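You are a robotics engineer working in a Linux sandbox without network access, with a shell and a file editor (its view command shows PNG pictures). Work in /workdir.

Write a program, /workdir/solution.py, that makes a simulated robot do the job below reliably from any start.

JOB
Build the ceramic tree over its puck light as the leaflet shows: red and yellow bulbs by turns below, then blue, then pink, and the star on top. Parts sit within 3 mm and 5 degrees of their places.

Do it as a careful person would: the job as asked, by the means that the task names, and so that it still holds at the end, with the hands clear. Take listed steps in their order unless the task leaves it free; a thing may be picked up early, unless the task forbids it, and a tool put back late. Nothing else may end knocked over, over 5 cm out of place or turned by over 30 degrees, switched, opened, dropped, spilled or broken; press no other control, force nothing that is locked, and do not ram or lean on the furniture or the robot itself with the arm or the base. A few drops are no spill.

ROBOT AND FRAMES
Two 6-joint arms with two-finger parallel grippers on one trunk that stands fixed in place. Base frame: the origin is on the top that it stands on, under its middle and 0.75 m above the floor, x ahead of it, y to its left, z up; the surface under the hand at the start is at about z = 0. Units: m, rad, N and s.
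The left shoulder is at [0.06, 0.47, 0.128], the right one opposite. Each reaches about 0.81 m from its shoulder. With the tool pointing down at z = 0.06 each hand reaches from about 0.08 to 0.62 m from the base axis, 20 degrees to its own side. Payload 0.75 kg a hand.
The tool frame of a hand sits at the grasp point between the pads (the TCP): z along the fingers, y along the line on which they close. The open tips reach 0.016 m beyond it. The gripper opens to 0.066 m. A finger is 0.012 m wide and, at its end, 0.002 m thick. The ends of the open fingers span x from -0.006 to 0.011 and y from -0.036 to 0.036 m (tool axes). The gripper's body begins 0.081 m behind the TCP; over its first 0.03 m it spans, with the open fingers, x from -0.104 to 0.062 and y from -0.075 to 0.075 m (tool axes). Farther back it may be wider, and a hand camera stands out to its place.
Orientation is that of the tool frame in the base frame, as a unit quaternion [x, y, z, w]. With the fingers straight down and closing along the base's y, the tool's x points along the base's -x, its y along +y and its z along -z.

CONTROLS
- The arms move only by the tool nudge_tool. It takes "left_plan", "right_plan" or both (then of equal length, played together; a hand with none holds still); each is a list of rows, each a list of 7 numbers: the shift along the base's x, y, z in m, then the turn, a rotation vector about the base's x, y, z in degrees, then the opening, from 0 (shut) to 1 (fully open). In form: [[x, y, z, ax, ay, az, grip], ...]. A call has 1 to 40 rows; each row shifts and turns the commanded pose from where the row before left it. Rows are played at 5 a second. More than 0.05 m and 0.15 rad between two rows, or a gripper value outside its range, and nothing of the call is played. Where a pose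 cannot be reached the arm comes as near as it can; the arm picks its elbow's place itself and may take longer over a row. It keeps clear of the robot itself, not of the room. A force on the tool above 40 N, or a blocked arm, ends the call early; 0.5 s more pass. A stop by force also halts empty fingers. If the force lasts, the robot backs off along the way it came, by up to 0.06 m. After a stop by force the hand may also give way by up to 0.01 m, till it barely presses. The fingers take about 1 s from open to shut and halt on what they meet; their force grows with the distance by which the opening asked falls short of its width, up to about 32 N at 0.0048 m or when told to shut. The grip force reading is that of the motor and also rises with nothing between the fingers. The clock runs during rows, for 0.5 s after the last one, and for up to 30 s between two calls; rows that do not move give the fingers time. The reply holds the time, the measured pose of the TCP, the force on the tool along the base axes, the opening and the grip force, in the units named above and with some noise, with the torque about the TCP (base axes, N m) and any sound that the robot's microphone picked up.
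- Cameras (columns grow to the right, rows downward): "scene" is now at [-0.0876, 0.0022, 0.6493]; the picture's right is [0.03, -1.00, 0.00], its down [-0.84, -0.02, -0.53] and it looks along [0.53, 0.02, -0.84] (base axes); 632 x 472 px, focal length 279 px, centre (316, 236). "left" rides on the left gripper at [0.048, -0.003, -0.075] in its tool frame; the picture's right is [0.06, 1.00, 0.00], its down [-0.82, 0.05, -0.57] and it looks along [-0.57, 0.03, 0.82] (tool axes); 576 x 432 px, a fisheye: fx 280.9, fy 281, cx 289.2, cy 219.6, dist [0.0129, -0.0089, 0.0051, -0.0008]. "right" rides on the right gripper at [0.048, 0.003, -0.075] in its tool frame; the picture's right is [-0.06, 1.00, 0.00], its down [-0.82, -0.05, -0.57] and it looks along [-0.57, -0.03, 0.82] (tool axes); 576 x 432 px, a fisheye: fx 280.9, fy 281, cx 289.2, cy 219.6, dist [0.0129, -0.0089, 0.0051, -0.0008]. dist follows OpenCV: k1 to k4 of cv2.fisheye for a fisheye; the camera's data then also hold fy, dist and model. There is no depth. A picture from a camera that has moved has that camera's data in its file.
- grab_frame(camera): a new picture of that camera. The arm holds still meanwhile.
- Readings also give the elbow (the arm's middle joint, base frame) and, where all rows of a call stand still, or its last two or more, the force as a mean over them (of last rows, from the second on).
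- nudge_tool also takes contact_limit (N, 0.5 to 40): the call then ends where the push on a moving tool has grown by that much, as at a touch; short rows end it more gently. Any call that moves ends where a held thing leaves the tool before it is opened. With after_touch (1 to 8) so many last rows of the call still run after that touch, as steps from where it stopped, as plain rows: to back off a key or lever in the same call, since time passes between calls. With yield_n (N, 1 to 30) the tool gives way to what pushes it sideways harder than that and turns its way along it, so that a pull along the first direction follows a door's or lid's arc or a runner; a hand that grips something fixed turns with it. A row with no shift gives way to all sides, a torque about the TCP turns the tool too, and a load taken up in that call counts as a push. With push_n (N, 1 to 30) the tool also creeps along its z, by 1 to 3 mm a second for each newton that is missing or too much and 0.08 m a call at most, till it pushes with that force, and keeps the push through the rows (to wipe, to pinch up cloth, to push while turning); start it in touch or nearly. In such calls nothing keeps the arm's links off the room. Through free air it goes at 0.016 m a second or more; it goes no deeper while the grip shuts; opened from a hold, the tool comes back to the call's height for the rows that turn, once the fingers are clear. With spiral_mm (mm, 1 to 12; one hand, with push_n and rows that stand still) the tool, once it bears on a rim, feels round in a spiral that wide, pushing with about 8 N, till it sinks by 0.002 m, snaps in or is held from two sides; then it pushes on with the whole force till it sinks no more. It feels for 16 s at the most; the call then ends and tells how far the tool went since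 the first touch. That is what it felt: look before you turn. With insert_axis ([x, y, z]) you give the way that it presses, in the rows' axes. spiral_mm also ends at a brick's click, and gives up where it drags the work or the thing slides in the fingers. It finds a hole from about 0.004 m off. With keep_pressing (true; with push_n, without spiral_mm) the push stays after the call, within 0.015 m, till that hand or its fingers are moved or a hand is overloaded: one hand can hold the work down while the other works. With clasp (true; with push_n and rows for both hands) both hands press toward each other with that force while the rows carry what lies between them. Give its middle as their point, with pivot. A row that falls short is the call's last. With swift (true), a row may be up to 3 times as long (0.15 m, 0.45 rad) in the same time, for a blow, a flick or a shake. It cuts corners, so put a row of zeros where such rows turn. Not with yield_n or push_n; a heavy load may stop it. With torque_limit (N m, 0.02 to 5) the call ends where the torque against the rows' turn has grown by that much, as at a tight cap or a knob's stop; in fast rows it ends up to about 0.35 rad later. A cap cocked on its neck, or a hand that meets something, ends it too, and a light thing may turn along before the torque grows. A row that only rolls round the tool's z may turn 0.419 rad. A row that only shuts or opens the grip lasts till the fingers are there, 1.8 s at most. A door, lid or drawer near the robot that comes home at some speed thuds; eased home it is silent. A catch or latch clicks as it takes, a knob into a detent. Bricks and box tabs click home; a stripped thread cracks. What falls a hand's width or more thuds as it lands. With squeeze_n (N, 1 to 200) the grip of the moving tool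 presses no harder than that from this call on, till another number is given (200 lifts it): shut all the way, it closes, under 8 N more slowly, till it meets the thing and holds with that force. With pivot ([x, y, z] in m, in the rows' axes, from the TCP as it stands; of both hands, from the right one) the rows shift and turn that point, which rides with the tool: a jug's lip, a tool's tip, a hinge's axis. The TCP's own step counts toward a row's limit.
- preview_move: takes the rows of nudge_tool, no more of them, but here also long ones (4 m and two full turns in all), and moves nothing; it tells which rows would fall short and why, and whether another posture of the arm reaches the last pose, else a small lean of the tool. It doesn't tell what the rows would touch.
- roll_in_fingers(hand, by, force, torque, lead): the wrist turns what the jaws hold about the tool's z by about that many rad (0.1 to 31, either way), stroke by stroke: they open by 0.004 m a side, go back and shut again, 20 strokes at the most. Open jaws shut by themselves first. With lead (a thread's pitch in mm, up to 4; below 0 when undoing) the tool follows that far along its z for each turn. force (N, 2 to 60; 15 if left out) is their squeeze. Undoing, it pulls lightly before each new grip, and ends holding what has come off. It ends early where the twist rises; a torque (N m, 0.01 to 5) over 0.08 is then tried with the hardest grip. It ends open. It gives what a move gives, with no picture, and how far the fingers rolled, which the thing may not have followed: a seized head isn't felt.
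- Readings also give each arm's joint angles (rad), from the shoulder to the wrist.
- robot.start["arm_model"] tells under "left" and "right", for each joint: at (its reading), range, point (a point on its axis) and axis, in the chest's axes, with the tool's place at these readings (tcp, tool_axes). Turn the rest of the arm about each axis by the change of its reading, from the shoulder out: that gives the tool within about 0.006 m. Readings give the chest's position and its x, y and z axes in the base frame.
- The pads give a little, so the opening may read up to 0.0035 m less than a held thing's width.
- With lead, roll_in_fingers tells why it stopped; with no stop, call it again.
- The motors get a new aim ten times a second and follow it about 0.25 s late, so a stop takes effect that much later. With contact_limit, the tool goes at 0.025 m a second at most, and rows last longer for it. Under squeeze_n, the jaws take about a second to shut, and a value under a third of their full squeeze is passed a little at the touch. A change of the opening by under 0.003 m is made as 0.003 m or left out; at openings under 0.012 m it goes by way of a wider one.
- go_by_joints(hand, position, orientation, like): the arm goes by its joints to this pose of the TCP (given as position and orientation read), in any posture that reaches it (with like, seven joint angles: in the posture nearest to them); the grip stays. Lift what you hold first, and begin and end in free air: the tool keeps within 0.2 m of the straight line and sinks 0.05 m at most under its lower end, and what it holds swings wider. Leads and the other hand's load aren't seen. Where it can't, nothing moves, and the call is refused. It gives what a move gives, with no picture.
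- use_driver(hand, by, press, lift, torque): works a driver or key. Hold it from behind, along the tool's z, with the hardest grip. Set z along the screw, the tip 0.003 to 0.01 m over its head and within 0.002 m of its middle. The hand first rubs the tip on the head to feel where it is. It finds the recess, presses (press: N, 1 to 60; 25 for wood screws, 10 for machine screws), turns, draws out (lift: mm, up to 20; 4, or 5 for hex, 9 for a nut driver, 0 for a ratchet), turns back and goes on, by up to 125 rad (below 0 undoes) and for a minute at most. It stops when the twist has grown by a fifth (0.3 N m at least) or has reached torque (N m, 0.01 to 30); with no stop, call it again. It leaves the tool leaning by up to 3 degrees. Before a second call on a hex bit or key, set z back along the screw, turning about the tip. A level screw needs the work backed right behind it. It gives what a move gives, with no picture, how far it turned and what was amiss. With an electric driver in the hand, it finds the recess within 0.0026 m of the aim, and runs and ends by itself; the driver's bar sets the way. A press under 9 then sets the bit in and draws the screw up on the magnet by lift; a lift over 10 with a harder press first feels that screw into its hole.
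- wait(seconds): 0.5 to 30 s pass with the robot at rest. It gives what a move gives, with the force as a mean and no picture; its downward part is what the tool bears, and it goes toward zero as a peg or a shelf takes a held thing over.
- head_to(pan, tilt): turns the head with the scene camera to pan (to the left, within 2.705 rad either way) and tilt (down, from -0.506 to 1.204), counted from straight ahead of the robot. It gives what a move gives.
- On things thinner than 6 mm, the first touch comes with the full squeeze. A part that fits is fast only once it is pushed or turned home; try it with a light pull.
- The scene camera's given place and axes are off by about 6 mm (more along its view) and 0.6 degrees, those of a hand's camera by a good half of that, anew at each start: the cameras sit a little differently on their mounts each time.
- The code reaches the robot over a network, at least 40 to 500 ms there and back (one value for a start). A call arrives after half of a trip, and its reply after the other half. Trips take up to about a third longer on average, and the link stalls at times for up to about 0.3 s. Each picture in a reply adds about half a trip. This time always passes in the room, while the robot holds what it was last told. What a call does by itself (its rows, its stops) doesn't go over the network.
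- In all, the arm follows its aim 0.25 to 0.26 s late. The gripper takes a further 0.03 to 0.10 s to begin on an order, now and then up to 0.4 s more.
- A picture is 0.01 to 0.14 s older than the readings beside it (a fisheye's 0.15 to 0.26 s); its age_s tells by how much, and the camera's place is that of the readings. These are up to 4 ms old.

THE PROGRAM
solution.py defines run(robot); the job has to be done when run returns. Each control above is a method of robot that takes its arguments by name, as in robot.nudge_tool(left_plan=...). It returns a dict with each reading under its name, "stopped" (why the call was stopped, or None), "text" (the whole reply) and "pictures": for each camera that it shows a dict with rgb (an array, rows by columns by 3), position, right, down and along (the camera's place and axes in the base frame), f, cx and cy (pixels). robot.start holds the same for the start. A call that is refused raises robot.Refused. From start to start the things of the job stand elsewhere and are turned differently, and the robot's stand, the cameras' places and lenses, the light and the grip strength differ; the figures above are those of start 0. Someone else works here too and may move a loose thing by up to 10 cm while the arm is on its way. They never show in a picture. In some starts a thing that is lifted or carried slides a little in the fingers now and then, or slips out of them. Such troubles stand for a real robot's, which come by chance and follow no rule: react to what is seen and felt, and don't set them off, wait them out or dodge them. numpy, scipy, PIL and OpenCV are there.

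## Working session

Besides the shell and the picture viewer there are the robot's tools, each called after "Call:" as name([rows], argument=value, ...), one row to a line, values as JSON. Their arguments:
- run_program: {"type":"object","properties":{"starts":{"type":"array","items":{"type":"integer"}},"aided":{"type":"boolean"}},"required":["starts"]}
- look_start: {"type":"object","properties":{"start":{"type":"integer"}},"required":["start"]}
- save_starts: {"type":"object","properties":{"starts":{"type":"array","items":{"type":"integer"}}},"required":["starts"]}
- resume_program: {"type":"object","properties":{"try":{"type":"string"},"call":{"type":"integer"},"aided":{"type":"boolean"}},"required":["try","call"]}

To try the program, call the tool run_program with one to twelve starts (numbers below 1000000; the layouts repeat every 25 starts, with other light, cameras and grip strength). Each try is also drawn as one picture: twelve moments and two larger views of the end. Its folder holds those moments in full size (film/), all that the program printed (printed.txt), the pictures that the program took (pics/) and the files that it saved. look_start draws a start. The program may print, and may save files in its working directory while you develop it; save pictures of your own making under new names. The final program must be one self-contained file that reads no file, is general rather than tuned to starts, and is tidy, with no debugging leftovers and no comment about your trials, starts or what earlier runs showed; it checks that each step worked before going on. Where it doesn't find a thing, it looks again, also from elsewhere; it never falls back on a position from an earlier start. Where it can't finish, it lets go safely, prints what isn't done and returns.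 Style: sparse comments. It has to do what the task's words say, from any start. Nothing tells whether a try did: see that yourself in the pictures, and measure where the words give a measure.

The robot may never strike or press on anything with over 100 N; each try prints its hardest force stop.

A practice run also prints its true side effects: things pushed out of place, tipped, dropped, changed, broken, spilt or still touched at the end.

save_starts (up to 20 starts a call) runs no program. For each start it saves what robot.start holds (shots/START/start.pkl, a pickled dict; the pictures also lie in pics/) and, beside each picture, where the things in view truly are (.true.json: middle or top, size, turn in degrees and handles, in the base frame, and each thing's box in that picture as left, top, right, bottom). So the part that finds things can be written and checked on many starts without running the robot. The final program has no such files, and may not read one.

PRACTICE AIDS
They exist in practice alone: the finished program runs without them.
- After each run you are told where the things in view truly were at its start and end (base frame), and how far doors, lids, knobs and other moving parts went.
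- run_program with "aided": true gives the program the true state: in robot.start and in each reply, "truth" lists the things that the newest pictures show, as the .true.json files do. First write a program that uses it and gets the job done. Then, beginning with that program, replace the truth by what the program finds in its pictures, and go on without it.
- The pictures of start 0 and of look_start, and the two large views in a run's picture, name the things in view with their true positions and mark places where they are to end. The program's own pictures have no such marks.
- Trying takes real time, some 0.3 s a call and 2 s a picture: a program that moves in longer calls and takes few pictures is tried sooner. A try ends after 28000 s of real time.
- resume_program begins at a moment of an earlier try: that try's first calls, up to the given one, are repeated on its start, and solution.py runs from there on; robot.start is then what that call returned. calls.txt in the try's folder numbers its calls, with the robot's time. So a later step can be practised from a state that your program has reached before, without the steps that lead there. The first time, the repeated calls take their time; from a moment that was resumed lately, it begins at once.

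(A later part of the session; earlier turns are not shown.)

```bash
cd /workdir; cat src/d_holes.py src/d_parts.py
```

```text
# ---------------------------------------------------------------- holes

def ring_samples(image, radius, n=12):
    pad = int(radius) + 1
    padded, (h, w) = np.pad(image, pad, mode='edge'), image.shape
    steps = np.round(circle(radius, 0, n)[:, :2]).astype(int) + pad
    return np.stack([padded[i:i + h, j:j + w] for i, j in steps])


def peaks(score, least, size):
    found = np.argwhere((score == ndimage.maximum_filter(score, size)) & (score > least))
    return found[np.argsort(-score[tuple(found.T)])]


def find_holes(view, plane, half, white=True):
    """Pixels of the peg holes in a plane: those of white sockets, or those of the rack."""
    if white:
        bright = view.colours.min(2)
        dark = np.where(sum(view.masks.values()), np.float32(255), bright)
    else:
        bright, dark = view.colours[..., 0], view.colours.max(2)
    flat, seen, X = view.flatten(np.dstack([dark, bright]), plane, half, MM)
    flat = cv2.GaussianBlur(flat, (0, 0), 0.8)
    rim = ring_samples(flat[..., 1] * seen, 5.6).min(0)
    found = []
    for i, j in peaks((rim - 1.3 * flat[..., 0]) * (rim > 120), 12, 9)[:20]:
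        T = shifted(plane, plane[:3, :3] @ X[i, j])
        for _ in range(3):
            patch, _, Y = view.flatten(dark, T, 5 * MM, 0.25 * MM)
            r = norm(Y)
            low, high = patch[r < 2 * MM].min(), np.median(patch[r > 4.5 * MM])
            weight = np.clip((0.62 * high + 0.38 * low - patch) / (0.35 * max(high - low, 1)), 0, 1) * (r < 4.3 * MM)
            if weight.sum() < 20:
                break
            T = shifted(T, plane[:3, :3] @ np.average(Y, (0, 1), weight[..., None] + 0 * Y))
        else:
            uv = view.project(T[:3, 3])
            if all(norm(uv - other) > 3 for other in found):
                found.append(uv)
    return np.array(found).reshape(-1, 2)


def on_plane(view, uv, plane):
    """Where pixels lie in the xy plane of a frame, in that frame."""
    eye, d = apply(inv(plane), view.eye), view.rays(uv) @ plane[:3, :3]
    return eye + d * eye[2] / np.maximum(-d[..., 2:], 1e-3)


def match_holes(view, holes, guess, reach, turn, tolerance, white=True):
    """Finds a pattern of holes near a guessed pose: its pose, which holes are seen, and their pixels."""
    plane = guess @ frame(holes[0, 2] * UP)
    uv = find_holes(view, plane, norm(holes[:, :2]).max() + reach + 0.012, white)
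    if not len(uv):
        return guess, np.zeros(0, int), uv
    eye, flat = apply(inv(plane), view.eye), np.array([1, 1j, 0])
    seen, model = on_plane(view, uv, plane) @ flat, holes @ flat
    scale = eye[2] / (eye[2] - holes[:, 2] + holes[0, 2])
    level = model[holes[:, 2] == holes[0, 2]]
    a, b, m, n = np.meshgrid(seen, seen, level, level)
    alike = (np.abs(np.abs(b - a) - np.abs(n - m)) < tolerance) & (a != b) & (m != n)
    a, b, m, n = a[alike], b[alike], m[alike], n[alike]
    angle = np.r_[0, np.angle((b - a) / (n - m))]
    shift = np.r_[0, (a + b) / 2 - np.exp(1j * angle[1:]) * (m + n) / 2]
    near = (np.abs(angle) <= turn) & (np.abs(shift) < reach)
    angle, shift = angle[near], shift[near]
    expected = eye @ flat + (shift[:, None] + np.exp(1j * angle)[:, None] * model - eye @ flat) * scale
    distance = np.abs(expected[..., None] - seen) / tolerance
    score = np.where(distance.min(2) < 1, 1 - 0.4 * distance.min(2), 0).sum(1) - 0.5 * np.abs(shift) / reach
    k = score.argmax()
    which = np.flatnonzero(distance[k].min(1) < 1)
    return guess @ upright([shift[k].real, shift[k].imag, 0], angle[k]), which, uv[distance[k].argmin(1)[which]]


# ---------------------------------------------------------------- outlines

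def lathe(profile, n=24):
    """Points on a solid of revolution, from (radius, height) pairs in mm."""
    return np.vstack([circle(r * MM, z * MM, n) for r, z in profile])


def silhouette(view, T, parts, spacing=2.0):
    """Points of a solid's outline, in its own frame, and their normals in the picture. Each part is convex."""
    pixels = [view.project(apply(T, part)).astype(np.float32) for part in parts]
    hulls = [cv2.convexHull(uv, returnPoints=False).ravel() for uv in pixels]
    points, normals = [], []
    for k, (part, uv, hull) in enumerate(zip(parts, pixels, hulls)):
        loop = np.r_[hull, hull[0]]
        length = np.r_[0, np.cumsum(norm(np.diff(uv[loop], axis=0)))]
        t = np.linspace(0, length[-1], int(np.clip(length[-1] / spacing, 12, 90)), endpoint=False)
        X = np.stack([np.interp(t, length, part[loop, i]) for i in range(3)], 1)
        at = view.project(apply(T, X))
        along = unit(np.roll(at, -1, 0) - np.roll(at, 1, 0))
        free = np.ones(len(X), bool)
        for j in range(len(parts)):
            if j != k:
                free &= np.array([cv2.pointPolygonTest(pixels[j][hulls[j]], p, True) < -1.5 for p in at.tolist()])
        points.append(X[free])
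        normals.append(np.c_[along[free, 1], -along[free, 0]])
    return np.vstack(points), np.vstack(normals)


def fit_solid(view, image, parts, start, freedom, reaches, least):
    """Fits a solid's outline to edges that rise outward. Rows of freedom are its likely shifts and turns.

    Returns the pose and the share of the outline that was found.
    """
    x, T, share = np.zeros(len(freedom)), start, 0.0
    for reach in reaches:
        points, normals = silhouette(view, T, parts)
        seen = view.inside(view.project(apply(T, points)))
        if seen.mean() < 0.5:
            return T, 0.0
        points, normals = points[seen], normals[seen]

        def outline(y):
            return view.project(apply(nudged(start, y[:-1] @ freedom), points)) + y[-1] * normals, normals

        y, _, share = fit_outline(image, outline, np.r_[x, 0], np.r_[np.ones(len(x)), 0.3], [reach], least,
                                  np.zeros(len(x) + 1))
        x, T = y[:-1], nudged(start, y[:-1] @ freedom)
    return T, share


def fit_points(view, X, uv, T, freedom):
    """The pose near T that puts points of a thing on their pixels, and the worst miss."""
    def miss(x):
        return (view.project(apply(nudged(T, x @ freedom), X)) - uv).ravel() / 0.4

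    x = np.zeros(len(freedom))
    for _ in range(4):
        r = miss(x)
        J = derivative(miss, x, r)
        x = x - np.linalg.solve(J.T @ J + np.eye(len(x)), J.T @ r + x)
    return nudged(T, x @ freedom), 0.4 * np.abs(miss(x)).max()


def stencil(view, T, parts, shape, corner=(0, 0)):
    canvas = np.zeros(shape, np.uint8)
    for part in parts:
        hull = cv2.convexHull(np.round((view.project(apply(T, part)) - corner) * 8).astype(np.int32))
        cv2.fillConvexPoly(canvas, hull, 1, shift=3)
    return canvas


def match_solid(view, mask, parts, T, reach, across=UP):
    """Shifts a solid across an axis, by up to reach, until it best covers a patch of the mask. Gives score and pose."""
    X = apply(T, np.vstack(parts))
    centre, uv = X.mean(0), view.project(X)
    if not view.inside(view.project(centre)):
        return 0.0, T
    corner = np.floor(uv.min(0)) - 5
    size = (np.ceil(uv.max(0)) + 6 - corner).astype(int)
    inside = stencil(view, T, parts, size[::-1], corner)
    band = cv2.dilate(inside, np.ones((7, 7))) - cv2.dilate(inside, np.ones((3, 3)))
    kernel = (inside / inside.sum() - 0.8 * band / band.sum()).astype(np.float32)
    pixels = int(reach * view.focal[0] / norm(centre - view.eye)) + 1
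    window = cv2.warpAffine(mask.astype(np.float32), np.c_[np.eye(2), pixels - corner], tuple((size + 2 * pixels).tolist()))
    _, score, _, at = cv2.minMaxLoc(cv2.matchTemplate(window, kernel, cv2.TM_CCORR))
    ray = view.rays(view.project(centre) + at - pixels)
    return score, shifted(T, view.eye + ray * ((centre - view.eye) @ across) / (ray @ across) - centre)


def freedoms(shifts, turns=(0, 0, 0), R=np.eye(3), lever=np.zeros(3)):
    """Likely shifts (mm) along and turns (degrees) about the columns of R; lever leads from the pivot to the origin."""
    rows = np.r_[np.array(shifts) * MM, np.array(turns) * DEG][:, None] * np.kron(np.eye(2), R.T)
    rows[:, :3] += np.cross(rows[:, 3:], lever)
    return rows[norm(rows) > 0]


# ---------------------------------------------------------------- the parts

STAR_CORNERS = np.array([[0, -np.sin(k * np.pi / 5), np.cos(k * np.pi / 5)] for k in range(10)]) * np.tile([20.2, 8.5], 5)[:, None] * MM
STAR_CENTRE = 0.034 * UP


def star_parts():
    kites = [np.vstack([STAR_CORNERS[[k - 1, k, k + 1]], 0 * UP]) + STAR_CENTRE for k in range(0, 10, 2)]
    return [np.vstack([kite + [0.0036, 0, 0], kite - [0.0036, 0, 0]]) for kite in kites] + [lathe([(5.2, 10), (5.2, 26)], 12)]


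PEG = 0.010
PEG_PART = lathe([(2.2, 0), (2.2, 10)], 12)
RACK_TOP = 0.0175
RACK_HALF = np.array([0.059, 0.103])
RACK_HOLES = np.array([[0.042 * i, 0.042 * j, RACK_TOP] for i in range(-1, 2) for j in range(-2, 3)])
COLLAR = [lathe([(28, 35.3), (28, 49), (24.6, 52)], 48)]
COLLAR_TOP = np.array([[0, 0, 0.052]])
BASE_SEAT = 0.035
SOCKET_TOP = 0.0022
PAD = np.array([0.002, 0, 0.0105])
SPIN = 12 * DEG
PLAY = 0.016


def block(T, radius, top, half=(0, 0)):
    """An obstacle: a rounded box that stands on the table."""
    return [T[0, 3], T[1, 3], yaw_of(T), *half, radius, top]


class Thing:
    """Something whose pose is first only rough, and later measured or estimated as a Body.

    Its frame has z along its axis and the origin at its lower end. It is on the table, in a hand or in the tree.
    """
    symmetry, spins, sag, lying, socket, leans = 1.5 * SPIN, np.arange(20) * 1.5 * SPIN, 0.0, False, None, (0,)
    pitches = {0: 0, 10: 0.4, 20: 1.0, -15: 1.4, 28: 2.0, 35: 3.0, -28: 3.0, 45: 5.0}

    def __init__(self, name, holes=None):
        self.name, self.holes = name, holes
        self.put(None)

    @property
    def T(self):
        return self.rough if self.body is None else self.body.T

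    @property
    def place(self):
        return self.T[:3, 3]

    def put(self, T, sure=False, where='table'):
        self.rough, self.body, self.sure, self.where = T, None, sure, where

    def blocks(self):
        slack = 0 if self.sure else 0.012
        return [block(self.T, r * MM + slack, self.place[2] + z * MM) for r, z in self.steps]

    @property
    def points(self):
        return lathe([(self.steps[0][0], 0)] + self.steps, 16)

    @property
    def hulls(self):
        return [Thing.points.fget(self)]

    @property
    def middle(self):
        return apply(self.T, self.steps[-1][1] * MM / 2 * UP)

    def span(self, grasp):
        return self.width

    def grasp(self, spin, pitch, edge=0.0):
        """The tool's pose in the thing's frame; edge moves the hold toward the camera's side of the pads."""
        T = tool_pose((0, 0, 0), spin, pitch * DEG)
        return shifted(T, self.grip_height * UP - T[:3, :3] @ (PAD + [edge, 0, 0]))

    def grasps(self):
        """Cost and the tool's poses, for each pitch of the hand."""
        return [(cost, [self.grasp(spin, pitch) for spin in self.spins]) for pitch, cost in self.pitches.items()]


class Base(Thing):
    steps = [(66, 15), (62, 24), (55, 31), (48, 36), (28, 52)]


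class Puck(Thing):
    steps = [(18.3, 30), (12, 35)]
    lens = [lathe([(12.05, 29.7), (10.3, 33)], 36)]
    width, grip_height, squeeze, entry, sag = 0.0366, 0.026, 15, 0.017, 0.007


class Rack(Thing):
    steps = [(59, 17.5)]

    def blocks(self):
        return [block(self.T, 0.001 if self.sure else 0.012, RACK_TOP, RACK_HALF)]

    def covers(self, p, margin=0.0):
        return (np.abs(apply(inv(self.T), p)[:2]) < RACK_HALF + margin).all()


class Tier(Thing):
    squeeze, entry, search, spins = 28, 0.017, 0.05, np.arange(30) * SPIN

    def __init__(self, name, colours, ring, hole_height, foot, top, shoulder, neck, height):
        self.sockets = circle(ring * MM, hole_height * MM, len(colours))
        super().__init__(name, self.sockets)
        self.colours, self.symmetry = colours, 2 * np.pi / len(colours)
        self.radius, self.shoulder, self.width = foot * MM, shoulder * MM, 2 * neck * MM
        self.grip_height, self.sag = self.shoulder + 0.010, 0.42 * self.radius
        self.steps = [(foot + (top - foot) * k / 8, shoulder * (k + 1) / 9) for k in range(9)] + [(neck, height)]

    def seat(self, k):
        """The pose of a bulb or the star in the socket k."""
        return self.T @ frame(self.holes[k] + (SOCKET_TOP - PEG) * UP)

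    def blocks(self):
        if not self.sure:
            return super().blocks() + [block(self.T, norm(self.sockets[0, :2]) + 0.02, self.place[2] + 0.016)]
        return super().blocks() + [block(frame(p), 0.0095, p[2] + SOCKET_TOP) for p in apply(self.T, self.sockets)]

    @property
    def hulls(self):
        return [lathe([(self.radius / MM, 0), self.steps[-2]], 16), lathe([(self.width / 2 / MM, 0), self.steps[-1]], 12)]

    @property
    def points(self):
        return np.vstack([lathe([(self.radius / MM, 0)], 24)] + [p * [1, 1, 0] + circle(0.0095, 0, 6) for p in self.sockets])


class Ornament(Thing):
    """A bulb or the star. It stands on its peg, or lies with its x axis down."""
    squeeze, entry, leans = 10, PEG, (0, 4, -4, 8, -8)

    @property
    def lying(self):
        return self.T[2, 2] < 0.5

    @property
    def middle(self):
        return apply(self.T, self.centre * UP)

    def span(self, grasp):
        return self.size[np.abs(grasp[:3, 1]).argmax()]

    def laid(self, place, yaw):
        """Its pose on its side, with its middle over a place and its tip toward yaw."""
        R = rot([0, 0, yaw]) @ rot([0, np.pi / 2, 0])
        return frame(place + self.width / 2 * UP - self.centre * R[:, 2], R)

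    def side_grasp(self, yaw, pitch, height):
        """A grasp of it as it lies, raised until the fingertips just clear what it lies on."""
        T = tool_pose((0, 0, 0), yaw * DEG, pitch * DEG)
        T = shifted(T, -T[:3, :3] @ PAD)
        T = shifted(T, max(0.001 - self.width / 2 - apply(T, FINGER)[:, 2].min(), 0) * UP)
        return shifted(frame(R=rot([0, -np.pi / 2, 0])) @ T, height * UP)

    def grasps(self):
        if not self.lying:
            return super().grasps()
        return [(cost, [self.side_grasp(180, pitch, self.waist)]) for pitch, cost in {48: 0, 42: 0.7, 53: 1.0, 36: 2.0}.items()]

    def flat_grasps(self):
        """Grasps for carrying it on its side: across it, from end to end, or askew, so that the fingers turn it."""
        ways = [(0, 0, self.waist), (180, 0, self.waist), (90, 4, self.size[2] / 2), (270, 4, self.size[2] / 2)]
        ways += [(yaw + skew, abs(skew) / 8, self.waist) for yaw in (0, 180) for skew in (-30, -15, 15, 30)]
        return sorted([(abs(pitch) / 20 + cost, [self.side_grasp(yaw, pitch, height)])
                       for yaw, cost, height in ways for pitch in (0, 20, -20, 35, -35)], key=lambda t: t[0])

    def blocks(self):
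        if not self.sure:
            return [block(frame(self.middle), self.size[1] / 2 + 0.012, self.size[2] + 0.01)]
        if not self.lying:
            return self.standing_blocks()
        along = upright(apply(self.T, self.size[2] / 2 * UP), np.arctan2(self.T[1, 2], self.T[0, 2]))
        return [block(along, self.size[1] / 2, self.place[2] + 0.0062, ((self.size[2] - self.size[1]) / 2, 0))]


class Bulb(Ornament):
    steps = [(2.2, 10), (6.1, 12), (6.1, 24)]
    parts = hulls = [lathe([(4.8, 10), (6.1, 11.3), (6.1, 24), (4.7, 29), (2.8, 33), (0.9, 36.5)]), PEG_PART]
    size, width, least_quality = (0.0122, 0.0122, 0.0365), 0.0122, 0.55
    centre, grip_height, waist = 0.021, 0.020, 0.020

    def __init__(self, colour):
        super().__init__(colour + ' bulb')
        self.colour = colour

    def grasps(self):
        """Besides the usual ones, grasps with the corners of the fingertips, for a bulb close to the robot."""
        kinds = () if self.lying else ((5, -20, 3, 0), (6, -32, 3, 2), (8, -32, 7, 2), (9, -45, 7, 3))
        return super().grasps() + [
            (cost, [shifted(self.grasp(spin, pitch, edge * MM), -lower * MM * UP) for spin in np.arange(45) * 8 * DEG])
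            for cost, pitch, edge, lower in kinds]

    def standing_blocks(self):
        return [block(self.T, 0.0062, self.place[2] + 0.029), block(self.T, 0.004, self.place[2] + 0.037)]


class Star(Ornament):
    colour, symmetry, spins = 'yellow', np.pi, (np.pi / 2, -np.pi / 2)
    parts = hulls = star_parts() + [PEG_PART]
    size, width, least_quality = (0.0073, 0.0382, 0.054), 0.0073, 0.42
    centre, grip_height, waist = 0.031, 0.037, 0.040

    @property
    def points(self):
        return np.vstack(self.parts[:5] + [PEG_PART[::3]])

    def standing_blocks(self):
        return [block(self.T, 0.005, self.place[2] + 0.054, (0, 0.016))]
```

```bash
cd /workdir; cat src/e_scene.py src/f_room.py
```

```text
# ---------------------------------------------------------------- colours and the overview

# For each colour: its direction in chroma, and channel weights that make it stand out from all else.
HUES = {'red': (-8 * DEG, [1.0, -1.3, -0.3]), 'pink': (39 * DEG, [1.0, -2.3, 1.0]),
        'blue': (115 * DEG, [-0.6, -0.6, 1.0]), 'yellow': (-83 * DEG, [0.5, 0.5, -1.6])}


def classes(view):
    colours = cv2.GaussianBlur(view.colours, (0, 0), 0.6)
    a, b = chroma(colours)
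    light = colours.max(2)
    return {'green': (a < -0.3) & (b < 0.45) & (light > 25),
            'white': (np.hypot(a + 0.12, b - 0.22) < 0.14) & (light > 115),
            'wood': (np.abs(a) < 0.05) & (np.abs(b + 0.02) < 0.13) & (light > 90),
            'rack': (a > 0.035) & (a < 0.2) & (np.abs(b + 0.08) < 0.14) & (light > 90),
            'brown': (a > -0.02) & (a < 0.6) & (np.abs(b) < 0.4) & (colours[..., 1] < 140),
            'dark': light < 110, 'bright': colours.min(2) > 150}


def colour_masks(colours):
    a, b = chroma(cv2.GaussianBlur(colours, (0, 0), 0.6))
    hue, strength, light = np.arctan2(b, a), np.hypot(a, b), colours.max(2)
    limits = {'red': (0.55, 85), 'pink': (0.4, 85), 'blue': (0.58, 70), 'yellow': (0.45, 85)}
    return {colour: (np.abs(wrap(hue - HUES[colour][0])) < 23 * DEG) & (strength > least) & (light > darkest)
            for colour, (least, darkest) in limits.items()}


def blobs(mask, least):
    """The pixels of each patch in a mask."""
    labels, _ = ndimage.label(mask, np.ones((3, 3)))
    patches = [np.argwhere(labels[box] == k + 1)[:, ::-1] + [box[1].start, box[0].start]
               for k, box in enumerate(ndimage.find_objects(labels))]
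    return [patch for patch in patches if len(patch) >= least]


def search(view, maps, probes, yaws=(0.0,), avoid=(), near=None, step=0.008):
    """The pose on the table at which probes (points, class, weight) score best, and that score."""
    def scores(places, yaw):
        total = np.zeros(len(places))
        for points, name, weight in probes:
            uv = np.round(view.project(places[:, None] + points @ rot([0, 0, yaw]).T)).astype(int)
            at = np.clip(uv, 0, np.array(maps[name].shape[::-1]) - 1)
            total += weight * (maps[name][at[..., 1], at[..., 0]] & view.inside(uv)).mean(1)
        return total

    def best(places, yaws):
        table = np.array([scores(places, yaw) for yaw in yaws])
        weights = np.clip(table - table.max() + 0.02, 0, None)
        k = np.unravel_index(table.argmax(), table.shape)
        weights *= norm(places - places[k[1]]) < step
        return np.average(places, 0, weights.sum(0)), yaws[k[0]], table.max()

    if near is None:
        places = np.mgrid[-0.1:0.58:step, -0.58:0.55:step, 0:1].reshape(3, -1).T
    else:
        places = near + np.mgrid[-15:16, -15:16, 0:1].reshape(3, -1).T * step
    for centre, radius in avoid:
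        places = places[norm((places - centre)[:, :2]) > radius]
    place, yaw, _ = best(places, yaws)
    fine = place + np.mgrid[-8:9, -8:9, 0:1].reshape(3, -1).T * step / 6
    place, yaw, score = best(fine, yaw + np.arange(-9, 10, 1.5) * DEG if len(yaws) > 1 else yaws)
    return upright(place, yaw), score


def rectangle(half, z):
    t = np.linspace(-1, 1, 9)
    x, y = np.r_[t, t, 0 * t + 1, 0 * t - 1], np.r_[0 * t + 1, 0 * t - 1, t, t]
    return np.c_[x * half[0], y * half[1], 0 * x + z]


def spot_tier(view, maps, tier, avoid):
    r = tier.radius / MM
    inside = lathe([(r - 7, 5), (r - 12, 8), (0.5 * r, 30)], 12)
    outside = lathe([(r + 11, 3)], 16)
    T, score = search(view, maps, [(inside, 'green', 1), (outside, 'green', -1), (outside, 'wood', 0.2)], avoid=avoid)
    return T if score > 0.72 else None


def spot_base(view, maps):
    T, score = search(view, maps, [(lathe([(48, 30), (60, 12)], 12), 'white', 1), (lathe([(24, 51)], 12), 'brown', 1),
                                   (lathe([(80, 5)], 12), 'white', -1)])
    return T if score > 0.9 else None


def spot_puck(view, maps):
    T, score = search(view, maps, [(lathe([(3, 33), (7, 33)], 5), 'bright', 1), (lathe([(16, 29)], 12), 'dark', 1),
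                                   (lathe([(40, 0)], 8), 'dark', -0.5), (lathe([(17, 32)], 8), 'green', -1)], step=0.005)
    return T if score > 1.35 else None


def spot_rack(view, maps):
    half = RACK_HALF
    probes = [(rectangle(half + margin * MM, RACK_TOP), 'rack', weight)
              for margin, weight in ((-38, 0.4), (-14, 0.6), (-4, 0.6), (5, -0.4), (15, -0.4))]
    T, score = search(view, maps, probes, np.arange(-90, 90, 15) * DEG, step=0.018)
    return T if score > 0.6 else None


def spot_bulbs(view, maps, hidden):
    """Colour and rough place of every bulb-coloured patch on the table."""
    found = []
    for colour in HUES:
        for patch in blobs(view.masks[colour] & ~hidden, 3):
            place = view.on_level(patch.mean(0), 0.022)
            area = len(patch) * (norm(place - view.eye) / view.focal[0]) ** 2
            uv = np.round(view.project(place + lathe([(28, -22), (40, -22)], 8))).astype(int)
            if not (view.inside(uv).all() and -0.12 < place[0] < 0.6 and abs(place[1]) < 0.6 and 45e-6 < area < 1500e-6):
                continue
            if (maps['wood'] | maps['rack'])[uv[:, 1], uv[:, 0]].mean() > 0.3:
                found.append((colour, place))
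    return found


# ---------------------------------------------------------------- close measurements

def hue_edges(view, colour):
    return -view.colours @ np.float32(HUES[colour][1])


def measure_collar(view, T):
    a, b = chroma(cv2.GaussianBlur(view.colours, (0, 0), 1.0))
    ring = cv2.morphologyEx(((a > 0.1) & (view.colours[..., 1] < 150)).astype(np.uint8), cv2.MORPH_OPEN, np.ones((3, 3)))
    T, score = search(view, {'brown': ring, 'white': classes(view)['white']},
                      [(lathe([(24, 51), (26, 49)], 18), 'brown', 1), (lathe([(40, 35), (50, 30)], 18), 'white', 0.6)],
                      near=T[:3, 3], step=0.003)
    T, share = fit_solid(view, view.colours[..., 1:].sum(2), COLLAR, T, freedoms((4, 4, 0)), (7, 4, 3), 20)
    return T if score > 0.8 and share > 0.55 else None


def measure_rack(views, T):
    """The pose near T at which the most holes of the rack are seen, empty or with something in them."""
    T = max((match_holes(view, RACK_HOLES, T, 0.035, 15 * DEG, 0.006, False) for view in views), key=lambda m: len(m[1]))[0]
    marks = [view.on_level(find_holes(view, T @ frame(RACK_TOP * UP), 0.15, False), RACK_TOP) for view in views]
    marks += [view.on_level(patch.mean(0), 0.03) for view in views for mask in view.masks.values() for patch in blobs(mask, 25)]
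    marks = np.vstack(marks)[:, :2]

    def agreement(pose):
        misses = norm(apply(pose, RACK_HOLES)[:, None, :2] - marks).min(1, initial=1.0)
        return np.clip(2 - misses / 0.005, 0, 1).sum()

    return max((T @ frame(hole * [1, 1, 0]) for hole in RACK_HOLES), key=agreement)


def measure_turn(view, tier, holes, bulbs, centre):
    """How far a tier has plainly turned on its seat, by its empty sockets, its bulbs and, if seen, its centre."""
    ring, flat = norm(tier.sockets[0, :2]), np.array([1, 1j, 0])
    holes, sockets = apply(inv(tier.T), holes) @ flat, tier.sockets @ flat
    turns = np.arange(-30, 31) * tier.symmetry / 60
    poses = [tier.T @ upright((0, 0, 0), turn) for turn in turns]
    misses = np.abs(holes[:, None, None] - np.exp(1j * turns)[:, None] * sockets)
    votes = 1.5 * np.clip(1.5 - misses.min(2) / 0.003, 0, 1).sum(0) + 0.6 * (np.abs(turns) * ring < 0.003)
    for bulb in bulbs:
        core = apply(inv(tier.T) @ bulb.T, lathe([(4.5, 16), (4.5, 23), (2.5, 30)], 8))
        votes += sample(view.masks[bulb.colour].astype(np.float32), view.project([apply(T, core) for T in poses])).mean(1)
    k = ndimage.uniform_filter1d(votes, 3).argmax()
    pairs = [(holes[i], sockets[j]) for i, j in np.argwhere(misses[:, k] < 0.0045)]
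    for bulb in bulbs:
        quality, T = measure_coloured(view, bulb, poses[k] @ inv(tier.T) @ bulb.T, 0.003, freedoms((2, 2, 0)))
        if quality > 0.55:
            pairs.append((apply(inv(tier.T), T[:3, 3]) @ flat, sockets[bulb.socket[1]]))
    if not pairs:
        return 0.0
    # The camera's place may be a little off too, so a shift is fitted along with the turn.
    if centre is not None:
        pairs.append((centre @ tier.T[:3, :3] @ flat, 0))
    seen, model = np.array(pairs).T * [[np.exp(-1j * turns[k])], [1]]
    A, miss = np.c_[1j * model, 1 + 0 * model, 1j + 0 * model] / 0.0007, (seen - model) / 0.0007
    covariance = np.linalg.inv((A.conj().T @ A).real + np.diag([0, 1, 1]) / 0.002 ** 2)
    turn = turns[k] + covariance[0] @ (A.conj().T @ miss).real
    return turn if abs(turn) > 2 * np.sqrt(covariance[0, 0]) else 0.0


def measure_puck(view, T, reach, freedom, across=UP):
    maps = classes(view)
    score, T = match_solid(view, maps['bright'], Puck.lens, T, reach, across)
    rim = view.project(apply(T, lathe([(15.5, 29.7)], 12)))
    if score < 0.6 or sample(maps['dark'].astype(np.float32), rim).mean() < 0.5:
        return None
    T, share = fit_solid(view, -view.colours[..., 1], Puck.lens, T, freedom, (4, 3), 20)
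    return T if share > 0.6 else None


def measure_coloured(view, thing, T, reach, freedom, across=UP):
    """Fits a bulb or the star near a pose. Gives the quality of the fit, from 0 to 1, and the pose."""
    mask = view.masks[thing.colour]
    score, T = match_solid(view, mask, thing.parts, T, reach, across)
    if score < 0.35:
        return 0.0, T
    T, share = fit_solid(view, hue_edges(view, thing.colour), thing.parts, T, freedom, (4, 3, 2), 12)
    return (match_solid(view, mask, thing.parts, T, 0.0)[0] + share) / 2, T


def creases(view, T):
    """Points on the star's corners that face the camera, and their normals in the picture."""
    facing = unit(STAR_CORNERS) @ unit(apply(inv(T), view.eye) - STAR_CENTRE) > 0.6
    points = (STAR_CORNERS[facing, None] + STAR_CENTRE + np.linspace(-2.5, 2.5, 10)[:, None] * [MM, 0, 0]).reshape(-1, 3)
    along = unit(view.project(apply(T, points + [MM, 0, 0])) - view.project(apply(T, points)))
    return points, along[:, ::-1] * [1, -1]


def measure_shaded(view, thing, T):
    """Fits a bulb or the star between the fingers, where it is dark: by a change of colour with a plain ground beyond it."""
    light = np.log(view.colours + 40)
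    image = 120 * (light - 0.6 * light.mean(2, keepdims=True))
    points, normals = silhouette(view, T, thing.parts)
    outer = np.ones(len(points))
    if isinstance(thing, Star):
        inner = creases(view, T)
        points, normals, outer = np.vstack([points, inner[0]]), np.vstack([normals, inner[1]]), np.r_[outer, 0 * inner[0][:, 0]]
    freedom = freedoms((1, 0, 1), (0, 1, 0), view.tool[:3, :3], T[:3, 3] - apply(view.tool, PAD))
    lever, best = points @ T[:3, :3].T, np.zeros(3)
    for steps in (np.mgrid[-7:7.1:0.5, -8.4:8.5:0.7, -12:12.1:1.5], np.mgrid[-1:1.1:0.2, -2:2.1:0.4, -3.5:3.6:0.5]):
        trials = best + steps.reshape(3, -1).T
        motion = trials @ freedom
        uv = view.project(T[:3, 3] + lever + motion[:, None, :3] + np.cross(motion[:, None, 3:], lever))
        a, b, c, d = (cv2.remap(image, (uv + k * normals).astype(np.float32), None, cv2.INTER_LINEAR) for k in (-1.1, 1.1, 2.3, 4.3))
        score = (np.minimum(norm(a - b), 30) - 0.5 * outer * np.minimum(norm(c - d), 30)).sum(1)
        belief = score / 20 - 3 * np.log(1 + norm(trials / [1.2, 1.2, 1.5]) ** 2)
        best = np.average(trials, 0, np.exp(belief - belief.max()) * (norm((trials - trials[belief.argmax()]) / [1, 2, 4]) < 1))
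    return nudged(T, best @ freedom)


def measure_loose(view, thing, pixel, rack):
    """The pose of a bulb or the star near a pixel: upright or on its side, on the table or on the rack. Or None."""
    trials = []
    for floor, foot in ((0.0, 0.0), (RACK_TOP, RACK_TOP - PEG)):
        if floor and not rack.covers(view.on_level(pixel, 0.025), 0.01):
            continue
        place = view.on_level(pixel, floor + thing.width / 2) - thing.width / 2 * UP
        poses = [thing.laid(place, yaw) for yaw in np.arange(30) * SPIN]
        if isinstance(thing, Bulb):
            poses.append(frame(view.on_level(pixel, foot + thing.centre) - thing.centre * UP))
        for T in poses:
            score, T = match_solid(view, view.masks[thing.colour], thing.parts, T, 0.012)
            if rack.covers(apply(T, thing.centre * UP)) == bool(floor):
                trials.append((score, T))
    best = 0.6, None
    for lying in (False, True):
        score, T = max((t for t in trials if (t[1][2, 2] < 0.5) == lying), key=lambda t: t[0], default=(0, None))
        for turn in (0, np.pi)[:(score > 0.45) * (1 + lying)]:
            start = T @ frame(thing.centre * UP, rot([turn, 0, 0])) @ frame(-thing.centre * UP)
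            fit = measure_coloured(view, thing, start, 0.003, freedoms((4, 4, 0), (0, 0, 15 * lying)))
            best = max(best, fit, key=lambda t: t[0])
    return best[1]


def measure_star(view, star, seats):
    """The pose of the star, upright at one of the seats, or None."""
    mask = view.masks[star.colour]
    seats = [p for p in seats if sample(mask.astype(np.float32), view.project(p + lathe([(2, 28), (2, 36)], 3))).max() > 0.5]
    trials = [match_solid(view, mask, star.parts, upright(p, yaw), 0.003) for p in seats for yaw in np.arange(12) * 15 * DEG]
    score, T = max(trials, key=lambda t: t[0], default=(0, None))
    if score < 0.55:
        return None
    quality, T = measure_coloured(view, star, T, 0.0, freedoms((2, 2, 0), (0, 0, 10)))
    return T if quality > 0.6 else None


# ---------------------------------------------------------------- clearance

def box_points(x, y, z, step=0.011):
    axes = [np.linspace(a, b, int(np.ceil((b - a) * MM / step)) + 1) * MM for a, b in (x, y, z)]
    X = np.stack(np.meshgrid(*axes, indexing='ij'), -1)
    shell = np.ones(X.shape[:3], bool)
    shell[1:-1, 1:-1, :-1] = False
    return X[shell]


HAND = np.vstack([box_points((-24, 24), (-75, 75), (-100, -75), 0.013), box_points((40, 62), (-10, 10), (-92, -70)),
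                  box_points((-104, -60), (-25, 25), (-130, -90), 0.014)])
FINGER_SECTIONS = np.array([[16, -2, 8.5, 2.5], [-16, -13, 16, 17], [-45, -25, 25, 21], [-52, -27, 27, 42], [-75, -24, 24, 42]])
FINGER = np.array([[x, y, z] for z in (16, 12, 7, 1, -6, -16, -26, -36, -45, -52, -63)
                   for low, high, thick in [[np.interp(-z, -FINGER_SECTIONS[:, 0], FINGER_SECTIONS[:, k]) for k in (1, 2, 3)]]
                   for x in np.linspace(low, high, int((high - low) // 10) + 2)
                   for y in np.linspace(0, thick, int(thick // 11) + 2)]) * MM


def finger_points(opening):
    finger = FINGER + [0, opening / 2, 0]
    return [finger, finger * [1, -1, 1]]


def hand_points(opening):
    return np.vstack([HAND] + finger_points(opening))


class Room:
    """Tells how far points are from the table, the things on it and the cards at its back."""
    SIDE_WALL = -0.6
    CARD_SLOPE = 3.0
    ROBOT = [block(np.eye(4), 0.052, 0.02), block(np.eye(4), 0.034, 0.06), block(frame([-0.015, 0, 0]), 0.032, 0.7)] + [
        block(frame([x, y, 0]), r, top) for y in (-0.47, 0.47)
        for x, r, top in ((0.06, 0.1, 0.015), (0.06, 0.09, 0.06), (0.06, 0.055, 0.17), (-0.07, 0.07, 0.07))]

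    def __init__(self, cards, blocks):
        self.cards, self.blocks = cards, np.array(self.ROBOT + blocks)

    def clearance(self, X, lift=1.0, radius=0.0):
        """The least distance; height above a thing counts lift times."""
        low, high = X.min(0), X.max(0)
        B = self.blocks
        size = B[:, 3:6].sum(1)[:, None] + 0.06
        B = B[((B[:, :2] > low[:2] - size) & (B[:, :2] < high[:2] + size)).all(1) & (B[:, 6] > low[2] - 0.08 / lift)]
        least = min(low[2] * lift, low[1] - self.SIDE_WALL,
                    0.95 * (np.interp(X[:, 1], *self.cards) + X[:, 2] / self.CARD_SLOPE - X[:, 0]).min())
        X = X[X[:, 2] < B[:, 6].max(initial=0) + 0.08 / lift]
        if len(B) and len(X):
            dx, dy, c, s = X[:, :1] - B[:, 0], X[:, 1:2] - B[:, 1], np.cos(B[:, 2]), np.sin(B[:, 2])
            aside = np.hypot(np.maximum(np.abs(c * dx + s * dy) - B[:, 3], 0), np.maximum(np.abs(c * dy - s * dx) - B[:, 4], 0))
            aside, above = aside - B[:, 5], (X[:, 2:] - B[:, 6]) * lift
            least = min(least, np.where((aside > 0) & (above > 0), np.hypot(aside, above), np.maximum(aside, above)).min())
        return least - radius

    def arm_clearance(self, arm, q, points, lift=1.0):
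        """For the hand with its load, given as points in the tool frame, and for the wrist and forearm."""
        T, _, joints = arm.chain.solve(q + arm.offsets)
        limb = np.vstack([np.linspace(apply(T, -0.125 * UP), joints[4], 4), np.linspace(joints[4], joints[2], 8)[1:-2]])
        return min(self.clearance(apply(T, points), lift), self.clearance(limb, radius=0.042))


def spot_cards(view, maps):
    """How far ahead the cards at the back begin, for each y."""
    flat, _, X = view.flatten(maps['white'].astype(np.uint8), frame([0.6, 0, 0]), 0.7, 0.005)
    flat = cv2.morphologyEx(flat, cv2.MORPH_OPEN, np.ones((2, 21), np.uint8)) * (X[..., 0] > -0.14)
    edge = np.where(flat.any(0), X[flat.argmax(0), 0, 0] + 0.6, 0.7)
    edge[np.abs(X[0, :, 1]) > 0.55] = 0.7
    return X[0, :, 1], np.minimum(ndimage.minimum_filter1d(edge, 11), 0.62)
```

```bash
cd /workdir; cat src/g_bench.py
```

```text
# ---------------------------------------------------------------- looking and moving

FREE = [0.05, 0.05, 0.05, 0.1, 0.1, 0.3]
STANDING = [0.05, 0.05, 0.0003, 0.002, 0.002, 0.3]
FIXED = [0.05, 0.05, 0.001, 0.002, 0.002, 0.3]


class Bench:
    """What is known of the things on the table, and safe motion among them."""

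    def __init__(self, robot):
        self.robot, self.calibration = robot, Calibration()
        self.left, self.right = (Arm(robot, side, self.calibration) for side in ('left', 'right'))
        self.base, self.puck, self.star = Base('base', COLLAR_TOP), Puck('puck light'), Star('star')
        self.rack = Rack('rack', RACK_HOLES)
        self.tiers = [Tier('large tier', ['red', 'yellow'] * 3, 79.6, 13.2, 74, 35, 56.5, 21.3, 75),
                      Tier('medium tier', ['blue'] * 5, 56.7, 13.3, 50, 27, 50, 15.4, 67),
                      Tier('small tier', ['pink'] * 3, 36.8, 11.7, 31, 13, 50, 9.4, 68)]
        self.tiers[2].holes = np.vstack([self.tiers[2].holes, 0.0655 * UP])
        self.parts = [self.base, self.rack, self.puck] + self.tiers
        self.bulbs, self.landmarks = [], []
        self.cards = np.array([0.0]), np.array([0.62])

    @property
    def things(self):
        return [thing for thing in self.parts + [self.star] + self.bulbs if thing.T is not None and thing.where != 'hand']

    def room(self, without=None):
        return Room(self.cards, [b for thing in self.things if thing is not without for b in thing.blocks()])

    def other(self, arm):
        return self.left if arm is self.right else self.right

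    def arms_for(self, p):
        return sorted((self.left, self.right), key=lambda arm: norm(p - arm.chain.shoulder) + 0.05 * (arm is self.left))

    def loose(self, colour):
        return [bulb for bulb in self.bulbs if bulb.colour == colour and bulb.where == 'table']

    def fitted(self, tier):
        return [thing for thing in self.things if thing.where == 'tree' and thing.socket and thing.socket[0] is tier]

    # ---- motion

    def lifted(self, arm, T, z, outward=0.0):
        """T raised to a height and shifted outward, but drawn toward the shoulder as far as reach requires."""
        for back in np.arange(0, 0.21, 0.03) - outward:
            pose = shifted(arm.raised(T, max(z - T[2, 3], 0)), -back * heading(arm.azimuth(T[:3, 3])))
            if arm.joints_for(pose) is not None:
                return pose
        return T

    def routes(self, arm, goal):
        start = arm.T
        yield [goal]
        top = max(start[2, 3], goal[2, 3])
        azimuth = (arm.azimuth(start[:3, 3]) + arm.azimuth(goal[:3, 3])) / 2
        for leave, arrive in ((0, 0), (0.05, 0), (0, 0.05)):
            for z in top + np.array([0, 0.03, 0.06, 0.1, 0.15, 0.2, 0.26]):
                up, over = self.lifted(arm, start, z, leave), self.lifted(arm, goal, z, arrive)
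                yield [up, over, goal]
                home = tool_pose((arm.chain.shoulder + 0.3 * heading(azimuth)) * [1, 1, 0] + z * UP, azimuth, 15 * DEG)
                yield [up, home, over, goal]

    def travel(self, arm, goal, opening=None):
        """Goes to a pose by the first route that keeps clear of everything."""
        if norm(goal[:3, 3] - self.parking(arm)[:3, 3]) > 0.01:
            self.park(self.other(arm))
        room, best = self.room(), (-0.012, None)
        points = np.vstack([hand_points(max(arm.opening, opening or 0)), arm.load])
        for route in self.routes(arm, goal):
            route = [T for T, after in zip(route, route[1:]) if min(norm(difference(T, U)) for U in (after, arm.T)) > 0.005] + [goal]
            try:
                path = [arm.q] + arm.path(route, 0.015)
            except Trouble:
                continue
            gaps = np.array([room.arm_clearance(arm, q, points) for q in path])
            gone = np.r_[0, np.cumsum(norm(np.diff([arm.chain.pose(q)[:3, 3] for q in path], axis=0)))]
            need = np.minimum(0.025, np.minimum(gaps[0] - 0.003 + 0.25 * gone, gaps[-1] - 0.003 + 0.25 * (gone[-1] - gone)))
            if (gaps - need).min() > best[0] and arm.allows(path[1:]):
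                best = (gaps - need).min(), route
            if best[0] >= 0:
                break
        if best[1] is None:
            raise OutOfReach('the %s arm has no clear way' % arm.side)
        arm.move(*best[1], opening=opening)

    def rate(self, arm, T, points, room, rise=0.0, wanted=0.012, least=0.0005, lift=3.0):
        """The cost of working at a pose: small where it is roomy and well in reach, infinite where it cannot be done."""
        gap = room.clearance(apply(T, points), lift)
        low = arm.joints_for(T) if gap > least else None
        high = arm.joints_for(shifted(T, rise * UP)) if rise and low is not None else low
        if high is None or np.abs(high - low).max() > 0.9 or room.arm_clearance(arm, low, points, lift) <= least:
            return np.inf
        if any(norm(difference(T, bad) * [3, 3, 1, 1, 1, 1]) < 0.15 for bad in arm.refused):
            return np.inf
        return 8 * max(1 - gap / wanted, 0) ** 3 + 2 * max(1 - gap / wanted, 0) ** 2 + 0.1 * abs(low[5]) + 2 * max(0.8 - high[2], 0) + max(0.7 - low[4], 0)

    def view_pose(self, arm, point, distance, turn=0.0, pitch=0.0):
        """A pose from which the hand's camera sees a point well, about so turned from the arm's own direction."""
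        room, points, azimuth = self.room(), hand_points(FULL_OPENING), arm.azimuth(point)
        options = sorted((abs(a - turn) + 2 * abs(b - pitch) + 1500 * farther, a, b, farther) for farther in (0, 0.04, 0.08)
                         for a in range(turn - 120, turn + 121, 20) for b in range(-20, 41, 10))
        for _, a, b, farther in options:
            T = tool_pose(point, azimuth + a * DEG, b * DEG)
            T = shifted(T, -T[:3, :3] @ [0.012, 0, distance + farther])
            if self.rate(arm, T, points, room, least=0.03, lift=1) < np.inf and arm.reaches(T):
                return T
        raise OutOfReach('the %s arm cannot look there' % arm.side)

    def look_at(self, arm, point, distance, turn=0, pitch=0):
        self.travel(arm, self.view_pose(arm, point, distance, turn, pitch), FULL_OPENING)
        return arm.look()

    def parking(self, arm):
        return tool_pose(arm.chain.shoulder * [1, 0.96, 0] + [0.28, 0, 0.3], 0.0)

    def park(self, arm):
        if norm(arm.place - self.parking(arm)[:3, 3]) > 0.04:
            self.travel(arm, self.parking(arm))

    # ---- close looks

    def hidden(self, view, things, margin):
        """Where these things or the fingers are in a picture."""
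        shape = view.rgb.shape[:2]
        canvas = np.zeros(shape, np.uint8)
        for thing in things:
            if (thing.middle - view.eye) @ view.T[:3, 2] > 0.05:
                canvas |= stencil(view, thing.T, thing.hulls, shape)
        if view.dist is not None:
            canvas |= stencil(view, view.tool, finger_points(view.width), shape)
        return cv2.dilate(canvas, np.ones((2 * margin + 1,) * 2)).astype(bool)

    def note_holes(self, view, thing, reach=0.012, least=2):
        """Refines the calibration and the pose of a thing by its holes. Tells whether they were seen."""
        tier = thing is not self.rack
        turn = 15 * DEG if thing.sure or not tier else thing.symmetry / 2
        T, which, uv = match_holes(view, thing.holes, thing.T, reach, turn, 0.004 if thing.sure else 0.006, tier)
        if len(which) < least:
            return False
        every, known = np.arange(len(which)), thing.body
        for sigma in [None] if known else [FIXED] if not tier else [FREE] if T[2, 3] > 0.01 else [STANDING, FREE]:
            thing.body = known or Body(self.calibration, T, sigma)
            for keep in [every] + [np.delete(every, k) for k in every if len(which) > 3]:
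                if self.calibration.add(view.arm, view, [(thing.body, thing.holes[which[keep]])], uv[keep]):
                    thing.sure = True
                    view.refresh()
                    return True
        thing.body = known
        return False

    def open_sockets(self, view, plane, half):
        """The places of the empty sockets that are seen in a plane. The star's socket may lie in line with it."""
        uv = find_holes(view, plane, half)
        crown = self.tiers[-1].T @ frame(self.tiers[-1].holes[-1])
        if crown[2, 3] > plane[2, 3] + 0.01:
            uv = uv[norm(on_plane(view, uv, crown)) > 0.008]
        return apply(plane, on_plane(view, uv, plane))

    def open_socket(self, view, tier, k, tolerance):
        """How far the socket k is from where it is thought to be, if it is seen empty; else None."""
        plane = tier.T @ frame(tier.holes[k])
        misses = self.open_sockets(view, plane, 0.015) - plane[:3, 3]
        return min(misses[norm(misses) < tolerance], key=norm, default=None)

    def note_turn(self, view, tier):
        """Follows a tier that has turned on its seat."""
        holes = self.open_sockets(view, tier.T @ frame(tier.sockets[0, 2] * UP), norm(tier.sockets[0, :2]) + 0.012)
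        centre = self.open_socket(view, tier, 3, 0.006) if tier is self.tiers[-1] else None
        turn = measure_turn(view, tier, holes, [thing for thing in self.fitted(tier) if thing is not self.star], centre)
        if turn:
            self.turn(tier, turn)

    def turn(self, tier, angle):
        tier.put(tier.T @ upright((0, 0, 0), angle), True, 'tree')
        for thing in self.fitted(tier):
            thing.put(tier.seat(thing.socket[1]), True, 'tree')

    def note_base(self, view):
        T = measure_collar(view, self.base.T)
        if T is None:
            return False
        self.base.body = self.base.body or Body(self.calibration, T, STANDING)
        self.base.sure = True
        return self.calibration.add(view.arm, view, [(self.base.body, COLLAR_TOP)], view.project(apply(T, COLLAR_TOP)))

    def note_star(self, view):
        """Looks for the star in the rack and, once it has been missed there, on the tree or lying about."""
        star, top = self.star, self.tiers[-1]
        seats = list(apply(self.rack.T, RACK_HOLES) - PEG * UP) + [top.seat(3)[:3, 3]] * (top.where == 'tree')
        T = measure_star(view, star, seats)
        if T is None and star.T is not None:
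            hidden = self.hidden(view, [thing for thing in self.things if thing.where == 'tree'], 3)
            patch = max(blobs(view.masks[star.colour] & ~hidden, 150), key=len, default=None)
            T = None if patch is None else measure_loose(view, star, patch.mean(0), self.rack)
        if T is not None:
            star.put(T, True)
            self.bulbs = [bulb for bulb in self.bulbs
                          if bulb.sure or bulb.colour != star.colour or norm((bulb.place - star.middle)[:2]) > 0.028]

    def note_bulbs(self, view, leave=None, wanted=None):
        """Brings the list of loose bulbs up to date with what a hand's camera sees from above."""
        hidden = self.hidden(view, [thing for thing in self.things if thing is not self.rack and
                                    (thing.where == 'tree' or thing is leave or not isinstance(thing, Bulb))], 3)

        def plain(p, radius):
            uv = view.project(p + lathe([(radius, 0), (radius / 2, 0)], 10))
            near = norm(p - view.eye) < 0.25 and view.steepness(p) > 0.8
            return near and view.inside(uv, 6).all() and not sample(hidden, uv).any()

        for colour in HUES:
            listed, seen = [bulb for bulb in self.loose(colour) if bulb is not leave], []
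            for patch in blobs(view.masks[colour] & ~hidden, 25):
                pixel = patch.mean(0)
                place = view.on_level(pixel, 0.018)
                bulb = min(listed, key=lambda b: norm(view.project(b.middle) - pixel), default=None)
                miss = np.inf if bulb is None else norm(view.on_level(pixel, bulb.middle[2]) - bulb.middle)
                if miss > (0.012 if bulb and bulb.sure else 0.035) or bulb in seen:
                    bulb = Bulb(colour)
                seen.append(bulb)
                if bulb.sure and miss < 0.004 or not plain(place, 13) or place[0] > np.interp(place[1], *self.cards):
                    continue
                T = measure_loose(view, bulb, pixel, self.rack)
                if T is not None:
                    # Which way a bulb lies is plain only from near by.
                    bulb.put(T, T[2, 2] > 0.5 or bulb is wanted or norm(place - view.eye) < 0.19)
                    if bulb not in self.bulbs:
                        self.bulbs.append(bulb)
            for bulb in listed:
                if bulb not in seen and plain(bulb.middle, 10 if bulb.sure else 25):
                    self.bulbs.remove(bulb)

    def sight(self, view, thing):
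        """Measures a thing anew. Tells whether it was seen about where it is thought to be."""
        if thing.holes is not None:
            if thing.sure and (self.note_base(view) if thing is self.base else self.note_holes(view, thing)):
                return True
            thing.put(thing.T, False, thing.where)
            return self.note_base(view) if thing is self.base else self.note_holes(view, thing, thing.search, 3)
        if thing is self.puck:
            T = measure_puck(view, thing.T, 0.035, freedoms((4, 4, 0)))
            thing.put(thing.T if T is None else T, T is not None)
            return thing.sure
        if thing.sure:
            freedom = freedoms((3, 3, 0), (0, 0, 10 if thing is self.star or thing.lying else 0))
            quality, T = measure_coloured(view, thing, thing.T, 0.006, freedom, view.T[:3, 2])
            if quality > thing.least_quality and view.steepness(thing.middle) > 0.6:
                quality, T = measure_coloured(view, thing, thing.T, 0.006, freedom)
                thing.put(T)
            thing.sure = quality > thing.least_quality
        if not thing.sure and thing is self.star:
            self.note_star(view)
        elif not thing.sure:
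            self.note_bulbs(view, wanted=thing)
        return thing.sure

    def inspect(self, thing):
        """Looks at a thing from above, and from other sides if need be. Tells whether it is there."""
        distance = 0.085 + 0.5 * getattr(thing, 'radius', 0)
        for arm in self.arms_for(thing.middle):
            for turn, pitch in ((0, 0), (70, 0), (-70, 10)):
                try:
                    view = self.look_at(arm, thing.middle, distance, turn, pitch)
                except Trouble:
                    break
                if self.sight(view, thing):
                    return True
                if thing not in self.things:
                    return False
            else:
                break
        return False

    # ---- wide looks

    def scene(self):
        """A picture from the head, its place corrected by the things that the hands have measured."""
        view = View(self.robot.grab_frame(camera='scene')['pictures']['scene'])
        errors = [thing.place - spotted for thing, spotted in self.landmarks if thing.sure and norm(thing.place - spotted) < 0.025]
        if errors:
            view.T = shifted(view.T, np.mean(errors, 0) * [1, 1, 0])
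        return view

    def watch(self, view):
        """Notices if someone has moved a part, by bare table where it should be."""
        loose = [thing for thing in self.parts if thing.where == 'table' and thing is not self.rack]
        for picture in (view, self.scene()) if loose else ():
            wood = classes(picture)['wood'].astype(np.float32)
            for thing in loose:
                uv = picture.project(apply(thing.T, lathe([(thing.steps[0][0] - 13, 9)], 16)))
                if (sample(wood, uv) * picture.inside(uv)).mean() > 0.3:
                    thing.put(None)
                    raise Trouble('the %s has been moved' % thing.name)

    def wide_views(self):
        """Pictures from the head, then from the hands all over the table."""
        self.park(self.left)
        self.park(self.right)
        yield self.scene()
        for arm, x, y in ((self.right, 0.38, -0.18), (self.right, 0.18, -0.18), (self.right, 0.24, -0.4), (self.right, 0.42, -0.4),
                          (self.right, 0.02, -0.22), (self.left, 0.38, 0.08), (self.left, 0.18, 0.1), (self.left, 0.35, 0.33),
                          (self.left, 0.05, 0.22)):
            try:
                yield self.look_at(arm, np.array([x, y, 0]), 0.19)
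            except Trouble:
                continue

    def spot(self, view):
        """Notes the rough places of all things whose places are not known."""
        maps = classes(view)
        built = [thing for thing in self.things if thing.where == 'tree']
        maps['green'] &= ~self.hidden(view, built + [tier for tier in self.tiers if tier.sure], 5)
        for thing, finder in ((self.base, spot_base), (self.rack, spot_rack), (self.puck, spot_puck)):
            if thing.T is None:
                thing.put(finder(view, maps))
        for tier in self.tiers:
            if tier.T is None:
                taken = [(other.place, other.radius + 0.03) for other in self.tiers if other.T is not None]
                tier.put(spot_tier(view, maps, tier, taken))
        if view.dist is not None and self.rack.sure:
            self.note_bulbs(view)
        known = list(self.bulbs)
        for colour, place in spot_bulbs(view, maps, self.hidden(view, built + [self.star] * self.star.sure, 4)):
            near = [bulb for bulb in known if bulb.colour == colour and norm((bulb.middle - place)[:2]) < 0.03]
            if near:
                known.remove(min(near, key=lambda bulb: norm(bulb.middle - place)))
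            elif colour == self.star.colour and self.star.T is None and sum(b.sure and b.colour == colour for b in self.bulbs) > 2:
                self.star.put(frame(place * [1, 1, 0]))
            elif self.room().clearance(place[None] + 0.08 * UP) > 0:
                self.bulbs.append(Bulb(colour))
                self.bulbs[-1].put(frame(place * [1, 1, 0]))

    def find(self, thing):
        """Makes sure of the pose of a part or the star, searching for it if it is not where it was."""
        if thing.T is not None and self.inspect(thing):
            return
        thing.put(None)
        for view in self.wide_views():
            self.spot(view)
            if thing.T is not None and self.inspect(thing):
                return
            thing.put(None)
        raise GiveUp('the %s was not found' % thing.name)

    def inspect_bulbs(self):
        while True:
            bulb = min((bulb for bulb in self.bulbs if not bulb.sure), key=lambda b: norm(b.place - self.right.place), default=None)
            if bulb is None:
                return
            if not self.inspect(bulb) and bulb in self.bulbs:
                self.bulbs.remove(bulb)

    def find_bulbs(self, colour, count):
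        """Makes sure of the poses of so many loose bulbs of a colour."""
        views = self.wide_views()
        self.inspect_bulbs()
        while len(self.loose(colour)) < count:
            view = next(views, None)
            if view is None:
                return
            self.spot(view)
            self.inspect_bulbs()
```

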